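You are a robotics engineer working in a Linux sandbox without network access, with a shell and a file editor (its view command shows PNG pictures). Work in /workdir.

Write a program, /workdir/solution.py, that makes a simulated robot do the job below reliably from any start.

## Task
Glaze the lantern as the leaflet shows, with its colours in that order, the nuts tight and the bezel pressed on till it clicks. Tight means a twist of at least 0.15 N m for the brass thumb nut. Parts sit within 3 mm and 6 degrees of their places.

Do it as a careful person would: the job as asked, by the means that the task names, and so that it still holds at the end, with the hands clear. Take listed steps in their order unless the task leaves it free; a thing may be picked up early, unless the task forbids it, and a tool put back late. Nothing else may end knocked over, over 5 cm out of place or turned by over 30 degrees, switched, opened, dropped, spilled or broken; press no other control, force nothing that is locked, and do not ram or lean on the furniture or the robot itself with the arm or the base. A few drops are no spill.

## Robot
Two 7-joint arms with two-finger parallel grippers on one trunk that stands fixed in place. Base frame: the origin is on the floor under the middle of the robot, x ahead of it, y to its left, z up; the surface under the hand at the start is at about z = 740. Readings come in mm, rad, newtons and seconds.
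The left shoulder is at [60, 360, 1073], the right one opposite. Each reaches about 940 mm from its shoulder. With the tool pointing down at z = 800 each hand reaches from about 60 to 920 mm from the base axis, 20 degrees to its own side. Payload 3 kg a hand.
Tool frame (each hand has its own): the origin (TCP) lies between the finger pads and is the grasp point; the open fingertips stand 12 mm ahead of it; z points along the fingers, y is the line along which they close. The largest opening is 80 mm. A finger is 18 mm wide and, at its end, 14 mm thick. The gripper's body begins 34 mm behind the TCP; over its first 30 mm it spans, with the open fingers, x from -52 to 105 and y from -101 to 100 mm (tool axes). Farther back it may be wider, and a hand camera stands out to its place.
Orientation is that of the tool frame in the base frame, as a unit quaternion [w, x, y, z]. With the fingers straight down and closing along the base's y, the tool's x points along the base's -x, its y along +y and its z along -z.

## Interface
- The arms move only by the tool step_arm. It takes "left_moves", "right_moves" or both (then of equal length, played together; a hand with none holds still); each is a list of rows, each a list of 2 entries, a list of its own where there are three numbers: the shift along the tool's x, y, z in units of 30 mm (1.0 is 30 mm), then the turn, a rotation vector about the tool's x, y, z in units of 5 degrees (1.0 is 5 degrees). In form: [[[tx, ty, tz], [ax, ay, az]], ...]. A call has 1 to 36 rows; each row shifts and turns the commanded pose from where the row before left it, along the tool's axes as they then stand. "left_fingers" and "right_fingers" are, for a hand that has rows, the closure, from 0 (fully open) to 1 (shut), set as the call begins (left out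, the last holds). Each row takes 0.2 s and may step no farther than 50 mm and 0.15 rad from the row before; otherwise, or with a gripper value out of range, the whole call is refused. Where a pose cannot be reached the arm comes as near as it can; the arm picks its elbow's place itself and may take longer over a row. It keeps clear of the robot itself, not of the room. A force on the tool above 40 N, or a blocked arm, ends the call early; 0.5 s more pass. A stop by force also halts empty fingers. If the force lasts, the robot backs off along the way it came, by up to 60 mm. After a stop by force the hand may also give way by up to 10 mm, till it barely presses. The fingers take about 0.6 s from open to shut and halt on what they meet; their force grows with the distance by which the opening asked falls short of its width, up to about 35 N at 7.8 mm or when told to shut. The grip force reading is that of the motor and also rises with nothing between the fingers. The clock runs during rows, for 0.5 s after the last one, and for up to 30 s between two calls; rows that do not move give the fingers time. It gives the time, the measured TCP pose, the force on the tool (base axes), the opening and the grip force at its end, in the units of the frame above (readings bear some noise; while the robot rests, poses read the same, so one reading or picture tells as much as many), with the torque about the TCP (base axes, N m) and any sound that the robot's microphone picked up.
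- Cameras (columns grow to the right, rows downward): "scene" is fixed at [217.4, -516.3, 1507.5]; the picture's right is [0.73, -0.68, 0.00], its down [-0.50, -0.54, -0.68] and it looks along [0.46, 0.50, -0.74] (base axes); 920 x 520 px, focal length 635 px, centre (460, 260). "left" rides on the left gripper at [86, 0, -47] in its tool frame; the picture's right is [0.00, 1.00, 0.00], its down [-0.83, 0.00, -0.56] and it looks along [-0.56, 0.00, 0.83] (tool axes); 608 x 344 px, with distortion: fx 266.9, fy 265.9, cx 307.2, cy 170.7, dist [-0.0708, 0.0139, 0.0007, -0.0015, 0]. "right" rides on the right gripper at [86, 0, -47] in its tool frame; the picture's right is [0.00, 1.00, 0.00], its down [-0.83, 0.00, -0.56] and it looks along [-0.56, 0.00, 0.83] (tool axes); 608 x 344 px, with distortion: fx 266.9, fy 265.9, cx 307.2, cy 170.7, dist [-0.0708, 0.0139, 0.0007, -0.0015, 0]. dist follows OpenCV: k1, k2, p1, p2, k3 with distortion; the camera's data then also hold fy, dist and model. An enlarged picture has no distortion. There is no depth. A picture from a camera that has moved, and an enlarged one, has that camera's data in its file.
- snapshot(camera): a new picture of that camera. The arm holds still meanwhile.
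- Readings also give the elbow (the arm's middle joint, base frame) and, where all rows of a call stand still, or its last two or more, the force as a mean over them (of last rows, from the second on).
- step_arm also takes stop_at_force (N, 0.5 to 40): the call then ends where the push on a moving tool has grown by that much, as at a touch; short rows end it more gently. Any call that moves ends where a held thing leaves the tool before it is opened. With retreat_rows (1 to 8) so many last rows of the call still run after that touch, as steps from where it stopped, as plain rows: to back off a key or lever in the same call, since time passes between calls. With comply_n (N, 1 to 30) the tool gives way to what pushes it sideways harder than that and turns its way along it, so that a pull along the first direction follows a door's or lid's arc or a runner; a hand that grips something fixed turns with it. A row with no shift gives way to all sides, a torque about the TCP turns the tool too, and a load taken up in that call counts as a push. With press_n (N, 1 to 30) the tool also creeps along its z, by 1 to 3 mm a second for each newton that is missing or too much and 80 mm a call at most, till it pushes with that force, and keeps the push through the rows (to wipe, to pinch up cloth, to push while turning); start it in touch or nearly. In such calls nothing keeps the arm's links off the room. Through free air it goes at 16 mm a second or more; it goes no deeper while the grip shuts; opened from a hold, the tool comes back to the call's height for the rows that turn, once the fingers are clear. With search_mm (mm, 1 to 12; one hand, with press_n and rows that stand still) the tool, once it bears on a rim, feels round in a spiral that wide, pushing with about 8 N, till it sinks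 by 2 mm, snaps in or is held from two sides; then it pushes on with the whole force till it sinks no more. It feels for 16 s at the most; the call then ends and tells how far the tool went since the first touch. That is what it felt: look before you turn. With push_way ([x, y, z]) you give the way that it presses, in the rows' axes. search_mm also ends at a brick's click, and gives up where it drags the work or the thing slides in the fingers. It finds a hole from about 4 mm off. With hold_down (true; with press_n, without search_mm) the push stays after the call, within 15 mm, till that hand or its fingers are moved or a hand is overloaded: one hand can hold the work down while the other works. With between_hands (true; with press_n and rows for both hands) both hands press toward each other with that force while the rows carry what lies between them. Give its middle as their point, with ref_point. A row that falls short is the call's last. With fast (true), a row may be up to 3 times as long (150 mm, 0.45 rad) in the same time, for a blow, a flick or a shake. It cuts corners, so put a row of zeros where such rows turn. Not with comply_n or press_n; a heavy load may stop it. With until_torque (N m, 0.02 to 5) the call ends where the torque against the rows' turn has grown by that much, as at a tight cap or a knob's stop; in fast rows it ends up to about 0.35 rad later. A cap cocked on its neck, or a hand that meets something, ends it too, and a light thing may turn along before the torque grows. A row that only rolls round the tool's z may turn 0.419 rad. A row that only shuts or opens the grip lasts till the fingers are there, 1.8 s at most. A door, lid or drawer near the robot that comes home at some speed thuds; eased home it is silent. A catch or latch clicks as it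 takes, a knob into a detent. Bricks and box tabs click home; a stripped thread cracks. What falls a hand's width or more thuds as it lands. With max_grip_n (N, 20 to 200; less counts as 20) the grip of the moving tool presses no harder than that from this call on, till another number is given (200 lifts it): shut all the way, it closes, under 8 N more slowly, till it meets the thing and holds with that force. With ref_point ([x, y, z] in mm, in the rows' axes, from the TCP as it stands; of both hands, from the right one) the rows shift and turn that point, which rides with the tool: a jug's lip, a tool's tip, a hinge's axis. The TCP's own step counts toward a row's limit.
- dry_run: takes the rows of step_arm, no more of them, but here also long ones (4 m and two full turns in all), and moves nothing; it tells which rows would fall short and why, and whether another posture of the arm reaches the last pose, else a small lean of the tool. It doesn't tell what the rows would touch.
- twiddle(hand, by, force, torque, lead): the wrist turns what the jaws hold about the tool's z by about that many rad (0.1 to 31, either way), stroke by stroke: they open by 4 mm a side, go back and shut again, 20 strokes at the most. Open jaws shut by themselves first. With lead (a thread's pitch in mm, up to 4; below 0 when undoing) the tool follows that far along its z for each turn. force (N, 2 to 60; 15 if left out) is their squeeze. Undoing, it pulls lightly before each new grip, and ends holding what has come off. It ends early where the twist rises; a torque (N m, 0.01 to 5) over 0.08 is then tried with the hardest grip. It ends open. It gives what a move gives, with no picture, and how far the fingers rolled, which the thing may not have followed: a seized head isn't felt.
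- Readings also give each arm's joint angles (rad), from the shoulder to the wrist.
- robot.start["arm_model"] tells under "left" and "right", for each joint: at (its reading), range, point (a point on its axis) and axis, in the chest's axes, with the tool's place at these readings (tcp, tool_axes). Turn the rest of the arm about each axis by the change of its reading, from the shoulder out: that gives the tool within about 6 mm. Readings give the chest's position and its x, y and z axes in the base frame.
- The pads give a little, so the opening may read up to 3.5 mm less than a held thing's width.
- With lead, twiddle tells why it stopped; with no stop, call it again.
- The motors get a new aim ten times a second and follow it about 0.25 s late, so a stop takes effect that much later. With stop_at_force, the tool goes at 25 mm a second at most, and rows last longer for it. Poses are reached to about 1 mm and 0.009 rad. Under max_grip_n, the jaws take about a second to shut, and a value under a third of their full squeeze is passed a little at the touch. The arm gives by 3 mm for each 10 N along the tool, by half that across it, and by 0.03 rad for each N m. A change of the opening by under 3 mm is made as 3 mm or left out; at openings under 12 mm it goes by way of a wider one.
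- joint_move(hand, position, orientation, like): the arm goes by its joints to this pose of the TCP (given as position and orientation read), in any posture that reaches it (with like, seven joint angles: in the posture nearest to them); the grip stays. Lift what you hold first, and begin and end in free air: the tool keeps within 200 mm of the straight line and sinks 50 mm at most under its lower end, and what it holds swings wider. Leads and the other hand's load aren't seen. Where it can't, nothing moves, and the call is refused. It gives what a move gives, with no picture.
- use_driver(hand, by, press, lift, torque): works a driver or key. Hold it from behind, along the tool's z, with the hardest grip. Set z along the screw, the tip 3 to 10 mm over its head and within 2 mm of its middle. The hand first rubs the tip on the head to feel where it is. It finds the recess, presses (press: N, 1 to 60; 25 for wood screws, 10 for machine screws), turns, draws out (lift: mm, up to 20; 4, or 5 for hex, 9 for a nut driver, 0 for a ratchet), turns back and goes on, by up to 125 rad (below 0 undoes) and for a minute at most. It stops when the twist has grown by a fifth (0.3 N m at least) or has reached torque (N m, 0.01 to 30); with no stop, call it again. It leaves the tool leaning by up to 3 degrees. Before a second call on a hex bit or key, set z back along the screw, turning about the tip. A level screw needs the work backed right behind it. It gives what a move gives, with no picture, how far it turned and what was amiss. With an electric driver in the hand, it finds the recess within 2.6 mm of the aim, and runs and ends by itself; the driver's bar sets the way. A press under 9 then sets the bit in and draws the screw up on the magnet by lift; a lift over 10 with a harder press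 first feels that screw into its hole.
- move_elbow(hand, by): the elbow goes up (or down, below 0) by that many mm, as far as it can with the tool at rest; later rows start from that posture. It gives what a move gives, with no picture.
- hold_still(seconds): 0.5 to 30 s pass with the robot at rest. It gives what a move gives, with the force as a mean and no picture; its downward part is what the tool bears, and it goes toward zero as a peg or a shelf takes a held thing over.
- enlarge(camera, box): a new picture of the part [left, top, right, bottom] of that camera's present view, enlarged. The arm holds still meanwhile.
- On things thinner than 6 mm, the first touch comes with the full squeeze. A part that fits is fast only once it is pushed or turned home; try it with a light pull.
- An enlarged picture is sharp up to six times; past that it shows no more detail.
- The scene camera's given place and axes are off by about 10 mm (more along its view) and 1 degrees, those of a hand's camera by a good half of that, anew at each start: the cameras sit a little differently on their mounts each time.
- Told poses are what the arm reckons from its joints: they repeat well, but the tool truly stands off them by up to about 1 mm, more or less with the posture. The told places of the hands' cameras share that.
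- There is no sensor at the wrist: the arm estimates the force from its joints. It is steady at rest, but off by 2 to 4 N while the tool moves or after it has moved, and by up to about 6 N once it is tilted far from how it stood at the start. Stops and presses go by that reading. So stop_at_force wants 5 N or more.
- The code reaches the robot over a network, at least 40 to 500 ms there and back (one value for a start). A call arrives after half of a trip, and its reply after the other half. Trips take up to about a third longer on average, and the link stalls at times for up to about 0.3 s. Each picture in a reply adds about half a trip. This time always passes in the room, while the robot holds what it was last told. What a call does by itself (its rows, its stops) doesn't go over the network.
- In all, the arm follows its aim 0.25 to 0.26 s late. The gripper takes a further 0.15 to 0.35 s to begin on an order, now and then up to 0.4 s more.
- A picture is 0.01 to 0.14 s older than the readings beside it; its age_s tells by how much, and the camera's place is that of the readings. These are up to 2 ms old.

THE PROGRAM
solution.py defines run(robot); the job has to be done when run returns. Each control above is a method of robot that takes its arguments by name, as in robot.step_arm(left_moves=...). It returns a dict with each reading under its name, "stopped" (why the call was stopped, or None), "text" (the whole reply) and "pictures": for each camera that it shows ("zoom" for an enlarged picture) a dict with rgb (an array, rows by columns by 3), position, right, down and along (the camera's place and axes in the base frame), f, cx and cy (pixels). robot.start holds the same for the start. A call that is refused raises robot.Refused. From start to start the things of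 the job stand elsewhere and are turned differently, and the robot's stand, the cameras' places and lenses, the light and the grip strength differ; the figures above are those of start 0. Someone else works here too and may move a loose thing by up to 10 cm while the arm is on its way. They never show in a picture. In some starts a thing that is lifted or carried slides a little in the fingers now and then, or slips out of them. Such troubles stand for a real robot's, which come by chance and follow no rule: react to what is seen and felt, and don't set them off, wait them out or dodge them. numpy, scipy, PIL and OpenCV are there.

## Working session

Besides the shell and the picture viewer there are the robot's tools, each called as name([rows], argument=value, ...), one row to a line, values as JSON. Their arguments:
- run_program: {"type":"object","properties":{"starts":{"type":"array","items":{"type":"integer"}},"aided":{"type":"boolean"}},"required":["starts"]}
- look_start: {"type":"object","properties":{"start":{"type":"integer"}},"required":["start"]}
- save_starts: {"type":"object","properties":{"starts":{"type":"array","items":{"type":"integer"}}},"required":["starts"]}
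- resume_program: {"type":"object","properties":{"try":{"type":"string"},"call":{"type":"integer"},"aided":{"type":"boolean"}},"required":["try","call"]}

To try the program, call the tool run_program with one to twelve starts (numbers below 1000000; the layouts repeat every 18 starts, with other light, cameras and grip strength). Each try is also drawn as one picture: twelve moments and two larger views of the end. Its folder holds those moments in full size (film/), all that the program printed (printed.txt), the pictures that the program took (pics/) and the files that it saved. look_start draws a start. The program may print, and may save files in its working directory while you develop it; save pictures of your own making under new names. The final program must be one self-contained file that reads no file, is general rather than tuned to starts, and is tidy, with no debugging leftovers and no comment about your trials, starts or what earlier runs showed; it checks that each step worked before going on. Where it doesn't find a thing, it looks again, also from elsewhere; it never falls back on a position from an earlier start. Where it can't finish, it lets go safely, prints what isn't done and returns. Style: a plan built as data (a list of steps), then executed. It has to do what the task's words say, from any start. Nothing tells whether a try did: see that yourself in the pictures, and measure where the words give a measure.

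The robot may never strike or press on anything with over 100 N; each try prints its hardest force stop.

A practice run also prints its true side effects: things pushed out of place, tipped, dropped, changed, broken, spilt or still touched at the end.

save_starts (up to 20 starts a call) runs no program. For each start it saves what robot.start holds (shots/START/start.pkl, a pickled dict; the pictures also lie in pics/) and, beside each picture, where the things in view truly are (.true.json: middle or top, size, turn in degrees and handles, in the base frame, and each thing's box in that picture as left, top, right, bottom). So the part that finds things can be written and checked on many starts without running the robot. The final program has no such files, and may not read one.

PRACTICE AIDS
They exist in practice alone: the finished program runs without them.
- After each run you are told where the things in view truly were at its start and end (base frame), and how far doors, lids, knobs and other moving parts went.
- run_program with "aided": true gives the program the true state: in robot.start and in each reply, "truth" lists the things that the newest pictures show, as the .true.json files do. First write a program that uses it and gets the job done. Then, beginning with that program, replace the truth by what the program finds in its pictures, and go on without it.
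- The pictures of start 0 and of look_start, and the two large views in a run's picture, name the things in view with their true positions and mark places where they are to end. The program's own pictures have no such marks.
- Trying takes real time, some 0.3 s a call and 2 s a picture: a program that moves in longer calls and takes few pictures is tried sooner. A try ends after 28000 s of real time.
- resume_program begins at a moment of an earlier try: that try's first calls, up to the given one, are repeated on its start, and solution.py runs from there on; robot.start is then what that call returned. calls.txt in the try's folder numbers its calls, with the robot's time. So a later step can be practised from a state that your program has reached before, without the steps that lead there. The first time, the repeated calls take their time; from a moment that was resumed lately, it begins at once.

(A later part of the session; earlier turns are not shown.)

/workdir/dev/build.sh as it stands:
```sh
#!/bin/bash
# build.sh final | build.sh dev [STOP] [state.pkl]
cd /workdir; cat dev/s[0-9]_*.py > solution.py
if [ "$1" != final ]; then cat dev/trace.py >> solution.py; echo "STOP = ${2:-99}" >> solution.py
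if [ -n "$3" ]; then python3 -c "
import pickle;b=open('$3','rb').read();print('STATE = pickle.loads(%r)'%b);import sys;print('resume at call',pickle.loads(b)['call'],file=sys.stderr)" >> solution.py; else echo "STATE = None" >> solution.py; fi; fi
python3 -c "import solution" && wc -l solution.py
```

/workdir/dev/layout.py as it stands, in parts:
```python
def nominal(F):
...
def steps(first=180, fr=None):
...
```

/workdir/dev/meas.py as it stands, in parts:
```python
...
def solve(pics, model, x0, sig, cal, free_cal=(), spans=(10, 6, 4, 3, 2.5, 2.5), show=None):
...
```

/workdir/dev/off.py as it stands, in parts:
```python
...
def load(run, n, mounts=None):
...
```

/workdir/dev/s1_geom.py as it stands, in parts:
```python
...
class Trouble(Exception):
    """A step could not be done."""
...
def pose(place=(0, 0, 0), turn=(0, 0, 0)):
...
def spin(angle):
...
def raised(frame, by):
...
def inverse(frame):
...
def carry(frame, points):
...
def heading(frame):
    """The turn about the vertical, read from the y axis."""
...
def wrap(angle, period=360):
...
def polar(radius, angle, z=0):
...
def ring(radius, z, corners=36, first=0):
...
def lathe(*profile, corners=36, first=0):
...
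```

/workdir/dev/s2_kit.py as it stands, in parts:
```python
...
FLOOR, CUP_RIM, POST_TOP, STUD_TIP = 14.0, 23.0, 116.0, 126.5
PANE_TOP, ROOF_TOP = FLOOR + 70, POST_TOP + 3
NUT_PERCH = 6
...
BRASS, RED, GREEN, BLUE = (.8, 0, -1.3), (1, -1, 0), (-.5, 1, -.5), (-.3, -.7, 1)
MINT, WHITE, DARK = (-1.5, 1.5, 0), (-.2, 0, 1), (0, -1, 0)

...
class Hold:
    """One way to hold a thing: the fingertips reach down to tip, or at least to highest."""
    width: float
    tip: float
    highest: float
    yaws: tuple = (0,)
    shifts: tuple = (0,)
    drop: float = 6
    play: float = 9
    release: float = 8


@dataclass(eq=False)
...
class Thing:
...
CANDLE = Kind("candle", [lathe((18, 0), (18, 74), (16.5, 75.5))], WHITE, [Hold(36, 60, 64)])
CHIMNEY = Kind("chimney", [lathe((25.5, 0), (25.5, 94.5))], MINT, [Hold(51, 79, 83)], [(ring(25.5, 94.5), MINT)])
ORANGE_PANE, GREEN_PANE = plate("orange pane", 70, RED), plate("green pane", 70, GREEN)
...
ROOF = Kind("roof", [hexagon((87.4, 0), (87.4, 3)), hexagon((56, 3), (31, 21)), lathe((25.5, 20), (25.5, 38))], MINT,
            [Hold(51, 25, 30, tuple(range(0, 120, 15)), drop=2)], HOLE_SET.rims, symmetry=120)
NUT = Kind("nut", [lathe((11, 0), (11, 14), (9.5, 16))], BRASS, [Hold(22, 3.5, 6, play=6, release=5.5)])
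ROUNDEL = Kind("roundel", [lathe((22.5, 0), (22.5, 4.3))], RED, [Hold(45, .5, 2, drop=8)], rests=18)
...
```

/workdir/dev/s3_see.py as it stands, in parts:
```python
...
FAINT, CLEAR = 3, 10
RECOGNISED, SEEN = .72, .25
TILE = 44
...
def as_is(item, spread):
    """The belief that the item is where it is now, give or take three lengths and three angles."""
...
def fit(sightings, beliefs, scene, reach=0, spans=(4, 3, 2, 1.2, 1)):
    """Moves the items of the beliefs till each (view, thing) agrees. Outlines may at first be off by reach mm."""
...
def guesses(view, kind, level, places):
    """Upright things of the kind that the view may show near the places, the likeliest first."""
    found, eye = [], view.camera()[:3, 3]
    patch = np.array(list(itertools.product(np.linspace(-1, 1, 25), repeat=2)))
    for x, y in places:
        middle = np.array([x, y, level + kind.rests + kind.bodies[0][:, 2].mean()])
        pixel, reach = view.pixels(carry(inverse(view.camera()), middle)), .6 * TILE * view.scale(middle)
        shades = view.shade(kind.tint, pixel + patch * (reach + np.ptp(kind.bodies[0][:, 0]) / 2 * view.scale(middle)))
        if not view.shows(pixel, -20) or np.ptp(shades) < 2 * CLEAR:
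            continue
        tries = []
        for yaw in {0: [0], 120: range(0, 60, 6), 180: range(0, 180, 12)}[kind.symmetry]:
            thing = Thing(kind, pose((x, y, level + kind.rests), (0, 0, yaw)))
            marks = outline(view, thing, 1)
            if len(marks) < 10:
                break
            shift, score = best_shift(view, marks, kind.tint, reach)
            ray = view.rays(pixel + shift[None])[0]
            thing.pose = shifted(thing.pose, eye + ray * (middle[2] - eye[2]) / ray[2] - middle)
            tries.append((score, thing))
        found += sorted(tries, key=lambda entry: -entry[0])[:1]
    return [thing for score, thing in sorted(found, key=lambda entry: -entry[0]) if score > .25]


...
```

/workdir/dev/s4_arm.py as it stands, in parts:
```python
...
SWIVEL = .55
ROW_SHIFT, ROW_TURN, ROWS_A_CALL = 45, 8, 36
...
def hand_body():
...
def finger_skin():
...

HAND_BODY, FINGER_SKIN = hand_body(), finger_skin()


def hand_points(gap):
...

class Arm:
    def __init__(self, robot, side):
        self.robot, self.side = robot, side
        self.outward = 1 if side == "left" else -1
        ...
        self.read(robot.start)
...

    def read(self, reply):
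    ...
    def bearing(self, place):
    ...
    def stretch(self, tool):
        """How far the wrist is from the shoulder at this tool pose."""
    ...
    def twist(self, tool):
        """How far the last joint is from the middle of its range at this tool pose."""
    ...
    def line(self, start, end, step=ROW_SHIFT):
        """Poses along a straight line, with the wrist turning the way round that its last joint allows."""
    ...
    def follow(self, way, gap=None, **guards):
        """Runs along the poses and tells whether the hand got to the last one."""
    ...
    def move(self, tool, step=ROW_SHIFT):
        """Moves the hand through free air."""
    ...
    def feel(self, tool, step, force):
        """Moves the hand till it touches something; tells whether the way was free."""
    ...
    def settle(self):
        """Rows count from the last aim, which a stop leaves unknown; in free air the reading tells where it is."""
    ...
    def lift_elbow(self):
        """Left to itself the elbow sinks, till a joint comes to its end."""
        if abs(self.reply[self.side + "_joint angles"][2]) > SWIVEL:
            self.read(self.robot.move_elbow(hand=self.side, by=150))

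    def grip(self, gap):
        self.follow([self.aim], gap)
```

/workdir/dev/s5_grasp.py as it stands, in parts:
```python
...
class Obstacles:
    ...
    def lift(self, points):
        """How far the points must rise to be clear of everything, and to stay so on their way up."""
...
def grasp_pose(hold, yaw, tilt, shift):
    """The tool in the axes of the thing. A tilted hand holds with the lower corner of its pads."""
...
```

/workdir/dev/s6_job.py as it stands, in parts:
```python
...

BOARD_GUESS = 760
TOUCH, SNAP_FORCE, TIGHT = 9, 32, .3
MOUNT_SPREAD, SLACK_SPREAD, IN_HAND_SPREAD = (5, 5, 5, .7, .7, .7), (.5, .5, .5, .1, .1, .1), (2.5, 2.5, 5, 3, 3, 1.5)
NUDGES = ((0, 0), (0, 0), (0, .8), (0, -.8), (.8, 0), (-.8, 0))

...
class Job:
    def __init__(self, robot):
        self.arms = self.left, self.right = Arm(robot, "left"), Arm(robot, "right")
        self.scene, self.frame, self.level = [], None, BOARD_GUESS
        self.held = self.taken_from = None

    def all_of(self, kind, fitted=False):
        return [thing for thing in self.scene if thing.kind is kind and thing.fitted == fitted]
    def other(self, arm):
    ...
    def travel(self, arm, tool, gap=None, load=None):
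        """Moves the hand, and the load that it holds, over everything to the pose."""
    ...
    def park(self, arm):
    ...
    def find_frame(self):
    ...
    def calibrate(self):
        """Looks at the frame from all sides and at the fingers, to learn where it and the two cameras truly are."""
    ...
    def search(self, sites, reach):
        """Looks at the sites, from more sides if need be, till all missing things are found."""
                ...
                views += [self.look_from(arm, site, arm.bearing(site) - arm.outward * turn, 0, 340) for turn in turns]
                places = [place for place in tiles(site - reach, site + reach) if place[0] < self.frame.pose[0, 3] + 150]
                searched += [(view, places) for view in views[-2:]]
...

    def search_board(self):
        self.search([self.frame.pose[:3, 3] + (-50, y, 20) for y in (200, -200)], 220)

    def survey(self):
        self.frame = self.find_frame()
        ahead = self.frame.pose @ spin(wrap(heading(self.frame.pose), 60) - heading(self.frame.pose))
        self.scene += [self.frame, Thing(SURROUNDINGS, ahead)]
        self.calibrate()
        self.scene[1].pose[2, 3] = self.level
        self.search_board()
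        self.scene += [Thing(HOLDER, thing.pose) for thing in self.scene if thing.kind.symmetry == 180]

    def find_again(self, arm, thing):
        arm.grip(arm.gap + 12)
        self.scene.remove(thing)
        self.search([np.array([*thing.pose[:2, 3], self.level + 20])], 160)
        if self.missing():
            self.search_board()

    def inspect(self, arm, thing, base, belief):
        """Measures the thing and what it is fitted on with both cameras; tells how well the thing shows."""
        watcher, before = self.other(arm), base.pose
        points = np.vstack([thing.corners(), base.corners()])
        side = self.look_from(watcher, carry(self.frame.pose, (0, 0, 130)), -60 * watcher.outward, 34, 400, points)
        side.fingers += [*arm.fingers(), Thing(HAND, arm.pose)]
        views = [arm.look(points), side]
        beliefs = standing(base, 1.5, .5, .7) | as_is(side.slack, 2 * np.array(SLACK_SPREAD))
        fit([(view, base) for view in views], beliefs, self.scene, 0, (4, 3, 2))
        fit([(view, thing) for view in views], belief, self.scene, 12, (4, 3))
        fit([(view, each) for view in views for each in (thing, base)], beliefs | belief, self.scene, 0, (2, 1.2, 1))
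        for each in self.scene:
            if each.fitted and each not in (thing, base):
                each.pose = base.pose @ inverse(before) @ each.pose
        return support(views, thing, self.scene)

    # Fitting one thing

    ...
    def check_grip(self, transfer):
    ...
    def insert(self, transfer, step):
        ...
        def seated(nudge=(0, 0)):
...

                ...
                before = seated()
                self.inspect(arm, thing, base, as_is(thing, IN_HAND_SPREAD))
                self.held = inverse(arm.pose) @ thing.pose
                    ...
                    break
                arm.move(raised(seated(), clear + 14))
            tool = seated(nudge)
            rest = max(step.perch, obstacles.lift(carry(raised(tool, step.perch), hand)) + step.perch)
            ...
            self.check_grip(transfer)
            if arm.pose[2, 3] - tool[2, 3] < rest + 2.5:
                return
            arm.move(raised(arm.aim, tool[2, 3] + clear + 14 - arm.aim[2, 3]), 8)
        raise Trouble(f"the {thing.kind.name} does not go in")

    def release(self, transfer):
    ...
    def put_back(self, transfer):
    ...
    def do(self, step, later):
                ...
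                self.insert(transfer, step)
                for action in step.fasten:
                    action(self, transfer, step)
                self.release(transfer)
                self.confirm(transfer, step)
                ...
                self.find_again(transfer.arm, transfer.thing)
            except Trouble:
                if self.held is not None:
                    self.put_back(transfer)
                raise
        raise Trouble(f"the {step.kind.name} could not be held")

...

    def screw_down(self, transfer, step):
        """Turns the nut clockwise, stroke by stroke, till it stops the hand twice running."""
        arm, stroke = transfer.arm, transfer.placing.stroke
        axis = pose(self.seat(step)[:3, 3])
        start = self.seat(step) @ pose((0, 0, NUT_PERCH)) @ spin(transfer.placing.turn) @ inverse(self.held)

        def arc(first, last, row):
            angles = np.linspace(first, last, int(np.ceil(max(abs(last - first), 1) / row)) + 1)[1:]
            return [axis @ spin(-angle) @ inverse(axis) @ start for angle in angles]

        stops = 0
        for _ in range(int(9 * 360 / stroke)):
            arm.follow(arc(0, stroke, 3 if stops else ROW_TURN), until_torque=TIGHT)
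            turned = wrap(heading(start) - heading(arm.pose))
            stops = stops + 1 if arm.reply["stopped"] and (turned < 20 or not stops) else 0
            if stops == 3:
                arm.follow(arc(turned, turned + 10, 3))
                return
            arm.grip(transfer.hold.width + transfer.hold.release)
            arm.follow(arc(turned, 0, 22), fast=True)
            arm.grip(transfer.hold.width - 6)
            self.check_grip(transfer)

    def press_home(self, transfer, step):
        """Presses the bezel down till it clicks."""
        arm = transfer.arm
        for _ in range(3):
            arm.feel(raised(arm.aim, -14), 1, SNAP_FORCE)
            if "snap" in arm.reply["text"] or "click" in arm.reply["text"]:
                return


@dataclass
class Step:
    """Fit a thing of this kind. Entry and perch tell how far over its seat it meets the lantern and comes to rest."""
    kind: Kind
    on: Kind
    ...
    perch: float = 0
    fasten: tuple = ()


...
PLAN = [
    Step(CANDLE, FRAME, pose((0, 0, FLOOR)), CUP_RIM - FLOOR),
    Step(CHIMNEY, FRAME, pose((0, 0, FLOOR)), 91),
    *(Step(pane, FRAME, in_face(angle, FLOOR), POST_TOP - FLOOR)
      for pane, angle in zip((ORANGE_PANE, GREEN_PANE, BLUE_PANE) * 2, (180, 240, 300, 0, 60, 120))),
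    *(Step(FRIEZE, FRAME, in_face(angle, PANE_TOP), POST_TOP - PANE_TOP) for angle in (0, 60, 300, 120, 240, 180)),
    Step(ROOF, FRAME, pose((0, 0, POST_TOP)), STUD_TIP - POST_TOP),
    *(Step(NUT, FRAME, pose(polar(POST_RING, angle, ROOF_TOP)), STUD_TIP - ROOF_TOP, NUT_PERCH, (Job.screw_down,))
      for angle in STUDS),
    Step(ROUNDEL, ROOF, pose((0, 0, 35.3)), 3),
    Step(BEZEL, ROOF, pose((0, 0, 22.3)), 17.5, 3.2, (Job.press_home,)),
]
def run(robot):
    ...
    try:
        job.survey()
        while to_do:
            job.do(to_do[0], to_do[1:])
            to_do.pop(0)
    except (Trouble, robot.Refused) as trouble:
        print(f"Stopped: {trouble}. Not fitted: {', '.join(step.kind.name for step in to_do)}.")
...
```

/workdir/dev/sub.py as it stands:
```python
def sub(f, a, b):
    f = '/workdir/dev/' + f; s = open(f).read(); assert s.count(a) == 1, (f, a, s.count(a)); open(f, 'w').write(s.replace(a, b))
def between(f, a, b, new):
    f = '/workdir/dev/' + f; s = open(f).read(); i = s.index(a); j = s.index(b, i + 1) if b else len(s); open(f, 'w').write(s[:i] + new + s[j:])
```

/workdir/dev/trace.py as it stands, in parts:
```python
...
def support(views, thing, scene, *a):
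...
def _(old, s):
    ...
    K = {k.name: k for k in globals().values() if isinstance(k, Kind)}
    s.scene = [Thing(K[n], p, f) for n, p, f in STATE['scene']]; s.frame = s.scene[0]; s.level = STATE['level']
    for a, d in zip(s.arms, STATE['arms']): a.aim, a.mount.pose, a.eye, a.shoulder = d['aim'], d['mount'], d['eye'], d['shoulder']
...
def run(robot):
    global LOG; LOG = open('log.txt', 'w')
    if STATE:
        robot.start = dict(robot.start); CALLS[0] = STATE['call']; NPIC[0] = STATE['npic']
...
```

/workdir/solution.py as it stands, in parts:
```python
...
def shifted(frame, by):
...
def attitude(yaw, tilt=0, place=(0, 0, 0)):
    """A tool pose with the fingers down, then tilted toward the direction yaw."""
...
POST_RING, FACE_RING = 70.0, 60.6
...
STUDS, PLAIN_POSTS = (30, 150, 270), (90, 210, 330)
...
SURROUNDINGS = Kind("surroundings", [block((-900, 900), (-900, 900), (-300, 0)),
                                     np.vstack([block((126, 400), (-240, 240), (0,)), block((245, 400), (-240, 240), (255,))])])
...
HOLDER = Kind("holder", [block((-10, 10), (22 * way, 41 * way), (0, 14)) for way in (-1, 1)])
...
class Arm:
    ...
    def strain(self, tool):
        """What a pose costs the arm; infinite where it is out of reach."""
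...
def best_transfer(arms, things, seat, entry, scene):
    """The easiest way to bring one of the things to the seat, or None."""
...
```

```bash
cd /workdir; cat > /tmp/ed.py <<'E'
exec(open('/workdir/dev/sub.py').read())
sub('s2_kit.py', 'MINT, WHITE, DARK = (-1.5, 1.5, 0), (-.2, 0, 1), (0, -1, 0)', 'MINT, GLASS, WHITE, DARK = (-1.5, 1.5, 0), (-3, 3, 0), (-.2, 0, 1), (0, -1, 0)')
sub('s2_kit.py', 'MINT, [Hold(51, 79, 83)], [(ring(25.5, 94.5), MINT)])', 'GLASS, [Hold(51, 79, 83)], [(ring(25.5, 94.5), GLASS)])')
sub('s3_see.py', 'RECOGNISED, SEEN = .72, .25', 'RECOGNISED, SEEN = .62, .22')
sub('s6_job.py', 'NUDGES = ((0, 0), (0, 0), (0, .8), (0, -.8), (.8, 0), (-.8, 0))', 'NUDGES = ((0, 0), (0, 0), (0, 1.3), (0, -1.3), (1.1, 0), (-1.1, 0), (0, 2.6), (0, -2.6))')
sub('s6_job.py', '''            if arm.pose[2, 3] - tool[2, 3] < rest + 2.5:
                return
            arm.move(raised(arm.aim, tool[2, 3] + clear + 14 - arm.aim[2, 3]), 8)
''', '''            if arm.pose[2, 3] - tool[2, 3] < rest + 2.5 and (not step.fasten or step.fasten(self, transfer, step)):
                return
            arm.move(raised(arm.aim, tool[2, 3] + clear + 14 - arm.aim[2, 3]), 8)
            self.travel(arm, raised(seated(), clear + 14), load=thing, direct=True)
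''')
sub('s6_job.py', '''                for action in step.fasten:
                    action(self, transfer, step)
''', '')
between('s6_job.py', '    def screw_down(', '@dataclass\nclass Step', '''    def screw_down(self, transfer, step):
        """Turns the nut clockwise, stroke by stroke, till it keeps stopping the hand; tells whether it took the thread."""
        arm, stroke, seat = transfer.arm, transfer.placing.stroke, self.seat(step)
        gripped, stud = arm.pose, carry(arm.pose, self.held[:3, 3] * (1, 0, 1))[:2]
        arm.follow(arc(raised(gripped, -1.5), stud, arm.aim, stroke, 6))
        stud, stops = pivot(gripped, arm.pose), 0
        if not arm.holds_fast():
            return False
        self.held = None
        for _ in range(MOST_TURNS * 360 // stroke):
            start = pose((*stud, seat[2, 3] + NUT_PERCH), (0, 0, heading(seat) + transfer.placing.turn)) @ transfer.grasp
            arm.grip(transfer.hold.width + transfer.hold.release)
            arm.follow(arc(start, stud, arm.aim, 0, 22), fast=True)
            arm.settle()
            arm.grip(0)
            self.check_grip(transfer)
            gripped = arm.pose
            if arm.follow(arc(start, stud, arm.aim, stroke, 3 if stops else ROW_TURN), until_torque=TIGHT):
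                stud, stops = pivot(gripped, arm.pose), 0
            elif not stops or wrap(heading(gripped) - heading(arm.pose)) < 25:
                stops += 1
            if stops == 3:
                return True
        raise Trouble("the nut does not get tight")

    def press_home(self, transfer, step):
        """Presses the bezel down; tells whether it clicked."""
        arm = transfer.arm
        for _ in range(3):
            arm.feel(raised(arm.aim, -14), 1, SNAP_FORCE)
            if "snap" in arm.reply["text"] or "click" in arm.reply["text"]:
                return True
        return False


''')
sub('s6_job.py', '    fasten: tuple = ()', '    fasten: object = None')
sub('s6_job.py', '(Job.screw_down,)', 'Job.screw_down')
sub('s6_job.py', '(Job.press_home,)', 'Job.press_home')
sub('s6_job.py', '''            self.travel(arm, raised(seated(), clear + 14), load=thing, direct=True)
''', '''            arm.move(raised(seated(), clear + 14))
''')
sub('s6_job.py', 'TOUCH, SNAP_FORCE, TIGHT = 9, 32, .3', 'TOUCH, SNAP_FORCE, TIGHT, MOST_TURNS = 9, 32, .28, 10')
sub('s4_arm.py', '''HAND_BODY, FINGER_SKIN = hand_body(), finger_skin()
''', '''HAND_BODY, FINGER_SKIN = hand_body(), finger_skin()
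''')
sub('s4_arm.py', '''class Arm:
''', '''def arc(start, centre, now, last, row):
    """Poses on the clockwise arc from the start round an upright axis, from the pose now to the last angle."""
    axis, first = pose((*centre, 0)), wrap(heading(start) - heading(now))
    angles = np.linspace(first, last, int(abs(last - first) / row) + 2)[1:]
    return [axis @ spin(-angle) @ inverse(axis) @ start for angle in angles]


def pivot(*tools):
    """Where an upright axis stands that lies midway between the fingers at both tool poses."""
    return np.linalg.solve([tool[:2, 1] for tool in tools], [tool[:2, 1] @ tool[:2, 3] for tool in tools])


class Arm:
''')
sub('s4_arm.py', '''    def grip(self, gap):
        self.follow([self.aim], gap)
''', '''    def grip(self, gap):
        self.follow([self.aim], gap)

    def holds_fast(self):
        """Tries what the fingers hold with a light pull."""
        before = self.pose
        self.follow(self.line(self.aim, raised(before, 4), 3))
        return (self.pose - before)[2, 3] < 2
''')
sub('s4_arm.py', '''        if abs(self.reply[self.side + "_joint angles"][2]) > SWIVEL:
''', '''        _, lean, swivel, *_ = self.reply[self.side + "_joint angles"]
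        if abs(swivel) > SWIVEL and lean > .15 or abs(swivel) > 2 * SWIVEL:
''')
E
python3 /tmp/ed.py; grep -h elbow runs/018_start*/log.txt | awk '{gsub(/[\[\]]/,""); d=($6<0?-$6:$6)-($13<0?-$13:$13); printf "%.1f %s\n",$5,(d>0.05?"helped":"no")}' | sort -n | uniq -c
```

```text
      2 -0.0 no
      2 0.0 no
      5 0.1 no
      3 0.2 helped
     17 0.2 no
      2 0.3 helped
      3 0.6 helped
      3 0.7 helped
      3 0.8 helped
      8 0.9 helped
      1 1.0 helped
      1 1.1 helped
```

```bash
cd /workdir; cat > /tmp/ed.py <<'E'
exec(open('/workdir/dev/sub.py').read())
sub('s4_arm.py', '''        _, lean, swivel, *_ = self.reply[self.side + "_joint angles"]
        if abs(swivel) > SWIVEL and lean > .15 or abs(swivel) > 2 * SWIVEL:
''', '''        if abs(self.reply[self.side + "_joint angles"][2]) > SWIVEL:
''')
sub('s6_job.py', '''        arm.follow(arc(raised(gripped, -1.5), stud, arm.aim, stroke, 6))
        stud, stops = pivot(gripped, arm.pose), 0
        if not arm.holds_fast():
            return False
        self.held = None
''', '''        if not arm.follow(arc(raised(gripped, -1.5), stud, arm.aim, stroke, 6)):
            return False
        stud, stops = pivot(gripped, arm.pose), 0
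        if not arm.holds_fast():
            return False
        self.held = None
''')
sub('s2_kit.py', '''    release: float = 8
''', '''    release: float = 8
    sway: float = 3
''')
sub('s2_kit.py', 'play=6, release=5.5)', 'play=6, release=5.5, sway=.4)')
sub('s6_job.py', 'MOUNT_SPREAD, SLACK_SPREAD, IN_HAND_SPREAD = (5, 5, 5, .7, .7, .7), (.5, .5, .5, .1, .1, .1), (2.5, 2.5, 5, 3, 3, 1.5)', 'MOUNT_SPREAD, SLACK_SPREAD = (5, 5, 5, .7, .7, .7), (.5, .5, .5, .1, .1, .1)')
sub('s6_job.py', 'as_is(thing, IN_HAND_SPREAD))', 'as_is(thing, (2.5, 2.5, 5, transfer.hold.sway, transfer.hold.sway, 1.5)))')
sub('s6_job.py', '''        fit([(view, thing) for view in views], belief, self.scene, 12, (4, 3))
''', '''        tries = []
        for reach in (0, 12):
            thing.pose = belief[thing][0]
            fit([(view, thing) for view in views], belief, self.scene, reach, (4, 3, 2))
            tries.append((support(views, thing, self.scene, 1.2), thing.pose))
        thing.pose = max(tries, key=lambda entry: entry[0])[1]
''')
sub('s6_job.py', '''            except Trouble:
                if self.held is not None:
                    self.put_back(transfer)
                raise
''', '''            except self.failures:
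                if self.held is not None:
                    self.put_back(transfer)
                elif transfer.arm.gap < transfer.hold.width + 2:
                    self.release(transfer)
                raise
''')
sub('s6_job.py', '''        self.held = self.taken_from = None
''', '''        self.held = self.taken_from = None
        self.failures = Trouble, robot.Refused
''')
sub('s6_job.py', 'except (Trouble, robot.Refused) as trouble:', 'except job.failures as trouble:')
E
python3 /tmp/ed.py; cat > /tmp/t.py <<'E'
exec(open('/workdir/dev/off.py').read())
ims=[]
for s,n,x,y in ((0,109,210,80),(3,98,210,70),(3,100,220,146)):
    v=load(f'runs/018_start{s}',n); ims.append(cv2.resize(v.rgb[y:y+200,x:x+200,::-1],None,fx=2.5,fy=2.5,interpolation=cv2.INTER_CUBIC))
cv2.imwrite('/tmp/a.png',np.hstack(ims))
E
python3 /tmp/t.py; for f in runs/018_start*/log.txt; do grep -H -E 'LOST|CONFIRM' $f | cut -c1-100; done
```

```text
runs/018_start0/log.txt: 501  LOST the nut is not where it was
runs/018_start0/log.txt: 524  LOST the nut slipped out
runs/018_start0/log.txt: 545  LOST the nut is not in the fingers
runs/018_start0/log.txt: 568  LOST the nut is not in the fingers
runs/018_start0/log.txt: 591  LOST the nut is not in the fingers
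runs/018_start12/log.txt: 126  LOST the candle is not in the fingers
runs/018_start12/log.txt:1025  LOST the nut is not in the fingers
runs/018_start5/log.txt: 564  LOST the nut is not in the fingers
runs/018_start5/log.txt: 881  CONFIRM FAIL
runs/018_start5/log.txt: 920  LOST the nut is not in the fingers
runs/018_start5/log.txt: 976  LOST the nut is not in the fingers
runs/018_start5/log.txt:1036  LOST the nut is not in the fingers
runs/018_start5/log.txt:1063  LOST the nut is not in the fingers
runs/018_start5/log.txt:1082  LOST the nut is not where it was
```

View /tmp/a.png

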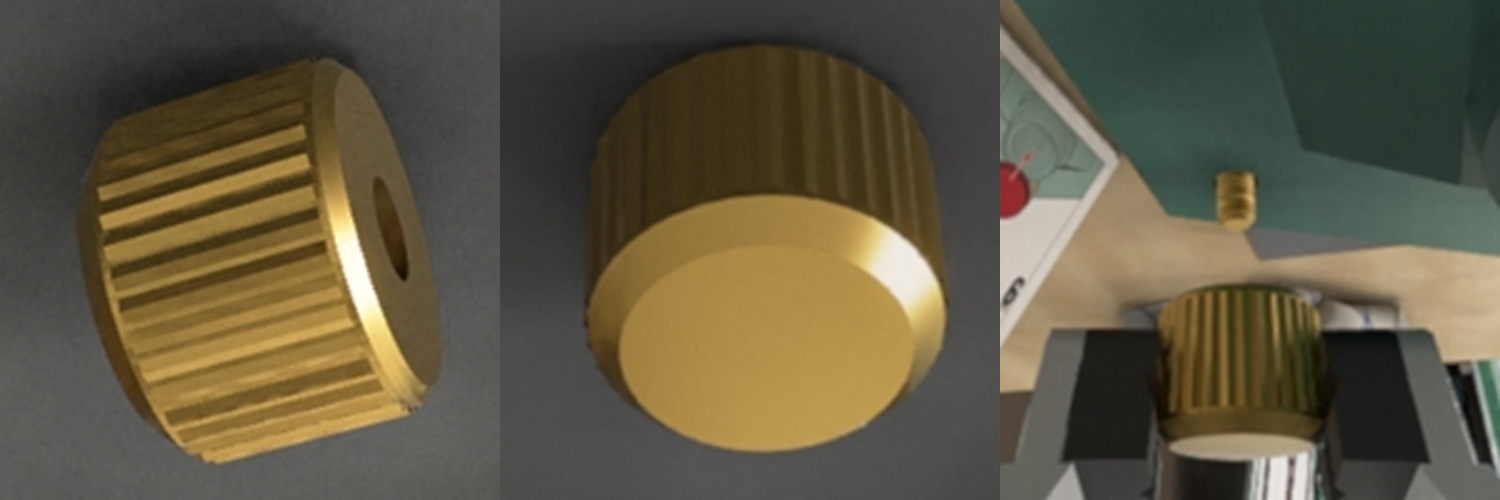

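```bash
cd /workdir; python3 - <<'E'
exec(open('/workdir/dev/sub.py').read())
sub('s2_kit.py','lathe((11, 0), (11, 14), (9.5, 16))','lathe((10, 0), (11, 1), (11, 13.5), (8.7, 16))')
E
cat > dev/p2.py <<'E'
exec(open('/workdir/dev/off.py').read()); exec(open('/workdir/dev/layout.py').read())
class Rob: start = pickle.load(open('shots/0/start.pkl', 'rb'))
arms = [Arm(Rob, s) for s in ('left', 'right')]
F=np.array(eval(sys.argv[1])+(760.,)); 
T=nominal(F)[:2]+[Thing(ROOF,pose(F+(0,0,POST_TOP)))]
ob=Obstacles(T); hold=NUT.holds[0]; hand=hand_points(27.5)
seat=pose(F+polar(70,30,ROOF_TOP+NUT_PERCH))
for arm in arms:
  print(arm.side,'bearing',round(arm.bearing(seat[:3,3])))
  for tilt in (-45,-40,-35,-30,20,25,30,35,40,45):
    g=raised(grasp_pose(hold,0,tilt,0),2.5); row=''
    b=arm.bearing(seat[:3,3])+(180 if tilt<0 else 0)
    for d in range(-70,71,10):
        tool=seat@spin(b+d)@g; row+=f' {arm.stretch(tool):3.0f}/{min(ob.lift(carry(tool,hand)),99):<2.0f}' if abs(arm.twist(tool))<150 else '   --  '
    print(f'{tilt:3d}',row)
E
python3 dev/p2.py "(820,-50)"
```

```text
left bearing -25
-45    --     --     --     --     --     --   695/3  694/6  695/3  699/14 706/18 718/18 733/18 753/18 776/18
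-40    --     --     --     --     --     --   702/1  701/1  702/1  707/8  714/11 725/11 739/11 757/11 778/11
-35    --     --     --     --     --     --   712/0  710/0  712/0  716/2  723/5  733/5  746/5  762/5  781/5 
-30    --     --     --     --     --     --   723/0  722/0  723/0  727/0  733/0  742/0  754/0  768/0  785/0 
 20  793/0  782/0  772/0  763/0  757/2  752/2  749/0  748/0  749/0  752/0  757/0  763/0  772/0  782/0  793/0 
 25  788/0  775/0  763/0  752/0  744/2  739/1  735/0  734/0  735/0  739/0  744/0  752/0  763/2  775/2  788/0 
 30  785/0  768/0  754/0  742/0  733/2  727/1  723/0  722/0  723/0  727/0  733/0  742/7  754/9  768/9  785/7 
 35  781/0  762/0  746/0  733/0  723/3  716/1  712/0  710/0  712/0  716/8  723/8  733/15 746/15 762/15 781/15
 40  778/0  757/0  739/0  725/1  714/3  707/1  702/1  701/1  702/12 707/19 714/19 725/23 739/23 757/23 778/23
 45  776/0  753/0  733/0  718/1  706/3  699/2  695/3  694/6  695/22 699/29 706/30 718/32 733/35 753/35 776/32
right bearing 23
-45  764/2  741/3  722/6  706/3  695/5  687/18 683/18 682/18 683/18   --     --     --     --     --     --  
-40  766/2  745/1  728/4  713/1  702/3  695/11 690/11 689/11 690/11   --     --     --     --     --     --  
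-35  769/2  751/0  734/0  721/0  711/0  704/5  700/5  698/5  700/5    --     --     --     --     --     --  
-30  773/1  756/0  742/0  731/0  721/0  715/0  711/0  710/0  711/0    --     --     --     --     --     --  
 20  781/2  770/0  760/0  751/0  745/0  740/0  737/0  736/0  737/0  740/0  745/0  751/0  760/0  770/0  781/0 
 25  777/2  763/0  751/0  740/0  732/0  727/0  723/0  722/2  723/2  727/2  732/0  740/0  751/0  763/0  777/0 
 30  773/1  756/0  742/0  731/0  721/0  715/0  711/7  710/9  711/9  715/7  721/0  731/0  742/0  756/0  773/0 
 35  769/2  751/0  734/0  721/0  711/7  704/8  700/1  698/15 700/18 704/15 711/7  721/8  734/1  751/0  769/0 
 40  766/2  745/1  728/4  713/6  702/19 695/19 690/12 689/23 690/23 695/23 702/19 713/19 728/12 745/1  766/1 
 45  764/2  741/3  722/6  706/19 695/29 687/30 683/22 682/32 683/35 687/32 695/29 706/30 722/22 741/9  764/6 
```

```bash
cd /workdir; cat > /tmp/ed.py <<'E'
exec(open('/workdir/dev/sub.py').read())
sub('s6_job.py', 'self.scene, self.frame, self.level = [], None, BOARD_GUESS', 'self.scene, self.frame, self.board, self.level = [], None, None, BOARD_GUESS')
sub('s6_job.py', 'if place[0] < self.frame.pose[0, 3] + 150]', 'if place[0] < self.board.pose[0, 3] + 150]')
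sub('s6_job.py', 'self.search([self.frame.pose[:3, 3] + (-50, y, 20)', 'self.search([self.board.pose[:3, 3] + (-50, y, 20)')
between('s6_job.py', '    def survey(self):', '    def find_again', '''    def survey(self):
        self.frame = self.find_frame()
        self.board = Thing(SURROUNDINGS, pose(self.frame.pose[:3, 3]))
        self.scene += [self.frame, self.board]
        self.calibrate()
        self.board.pose = pose(self.frame.pose[:3, 3], (0, 0, wrap(heading(self.frame.pose), 60)))
        self.search_board()
        self.scene += [Thing(HOLDER, thing.pose) for thing in self.scene if thing.kind.symmetry == 180]

    def draw_near(self):
        """Where a stud is too far off for a hand to turn its nut, slides the frame a little by the opposite post."""
        def reach(angle):
            stud = carry(self.frame.pose, polar(POST_RING, angle))
            return min(((np.hypot(*(stud - arm.shoulder)[:2]), arm) for arm in self.arms), key=lambda entry: entry[0])

        angle = max(STUDS, key=lambda each: reach(each)[0])
        away, arm = reach(angle)
        if away < FARTHEST_STUD:
            return
        post = self.frame.pose @ spin(angle + 180) @ pose((POST_RING - 2, 0, POST_TOP - 28))
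        tool = min((post @ attitude(yaw) for yaw in (90, -90)), key=arm.strain)
        pull = post[:3, 0] * LONGEST_PULL
        self.park(self.other(arm))
        self.travel(arm, raised(tool, 65), 40)
        if arm.feel(tool, 6, TOUCH + 3):
            arm.grip(0)
            arm.follow(arm.line(arm.aim, shifted(arm.aim, pull), 3))
            self.frame.pose = shifted(self.frame.pose, (arm.pose - tool)[:3, 3] * (1, 1, 0))
            arm.grip(40)
        arm.move(raised(arm.aim, 65), 15)
        self.calibrate()

''')
sub('s6_job.py', 'BOARD_GUESS = 760\n', 'BOARD_GUESS = 760\nFARTHEST_STUD, LONGEST_PULL = 862, 42\n')
sub('s6_job.py', '        job.survey()\n', '        job.survey()\n        job.draw_near()\n')
sub('trace.py', "s.frame = s.scene[0]; ", "s.frame, s.board = s.scene[:2]; ")
sub('trace.py', "    global LOG; LOG = open('log.txt', 'w')\n", "    global LOG; LOG = open('log.txt', 'w'); PLAN[:] = [s for s in FULL if s.kind.name.split()[-1] not in SKIP]\n")
sub('build.sh', 'echo "STOP = ${2:-99}" >> solution.py', 'echo "STOP = ${2:-99}; SKIP = \'$SKIP\'.split()" >> solution.py')
E
python3 /tmp/ed.py; SKIP="pane frieze" dev/build.sh dev
python3 - <<'E'
exec(open('/workdir/dev/off.py').read()); exec(open('/workdir/dev/layout.py').read())
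class Rob: start = pickle.load(open('/workdir/shots/0/start.pkl', 'rb'))
arms = [Arm(Rob, s) for s in ('left', 'right')]
F=np.array([820,-50,760.]); T=nominal(F); arm=arms[1]
post=T[0].pose@spin(210)@pose((68,0,88))
for yaw in (90,-90):
    tool=post@attitude(yaw); print(heading(tool),arm.strain(tool),[Obstacles(T).lift(carry(shifted(tool,post[:3,0]*d),hand_points(40))) for d in (0,)],Obstacles(T[1:]).lift(carry(shifted(tool,post[:3,0]*42),hand_points(40))))
T[0].pose=shifted(T[0].pose,post[:3,0]*39); P=T[0].pose
for kind,seat,entry in steps(fr=(0, 60, 300, 120, 240, 180)):
    b=best_transfer(arms,[t for t in T if t.kind is kind and not t.fitted],P@seat,entry,T)
    if not b: print(kind.name,'NONE'); continue
    print(kind.name,b.arm.side[0],round(b.cost),b.placing.stroke,end='; ')
    b.thing.pose=P@seat@spin(b.placing.turn); b.thing.fitted=True
E
```

```text
1278 solution.py
-60.00000000000001 2.546572036245855 [np.float64(0.0)] 0.0
120.00000000000001 0.8026210387505406 [np.float64(0.0)] 0.0
candle l 12 0; chimney l 7 0; orange pane r 4 0; green pane r 17 0; blue pane r 3 0; orange pane l 132 0; green pane l 26 0; blue pane l 7 0; frieze r 55 0; frieze r 9 0; frieze r 2 0; frieze r 1 0; frieze r 2 0; frieze r 1 0; roof r 2 0; nut r 43 75; nut l 21 110; nut r 27 95; roundel l 18 0; bezel l 13 0; 
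```

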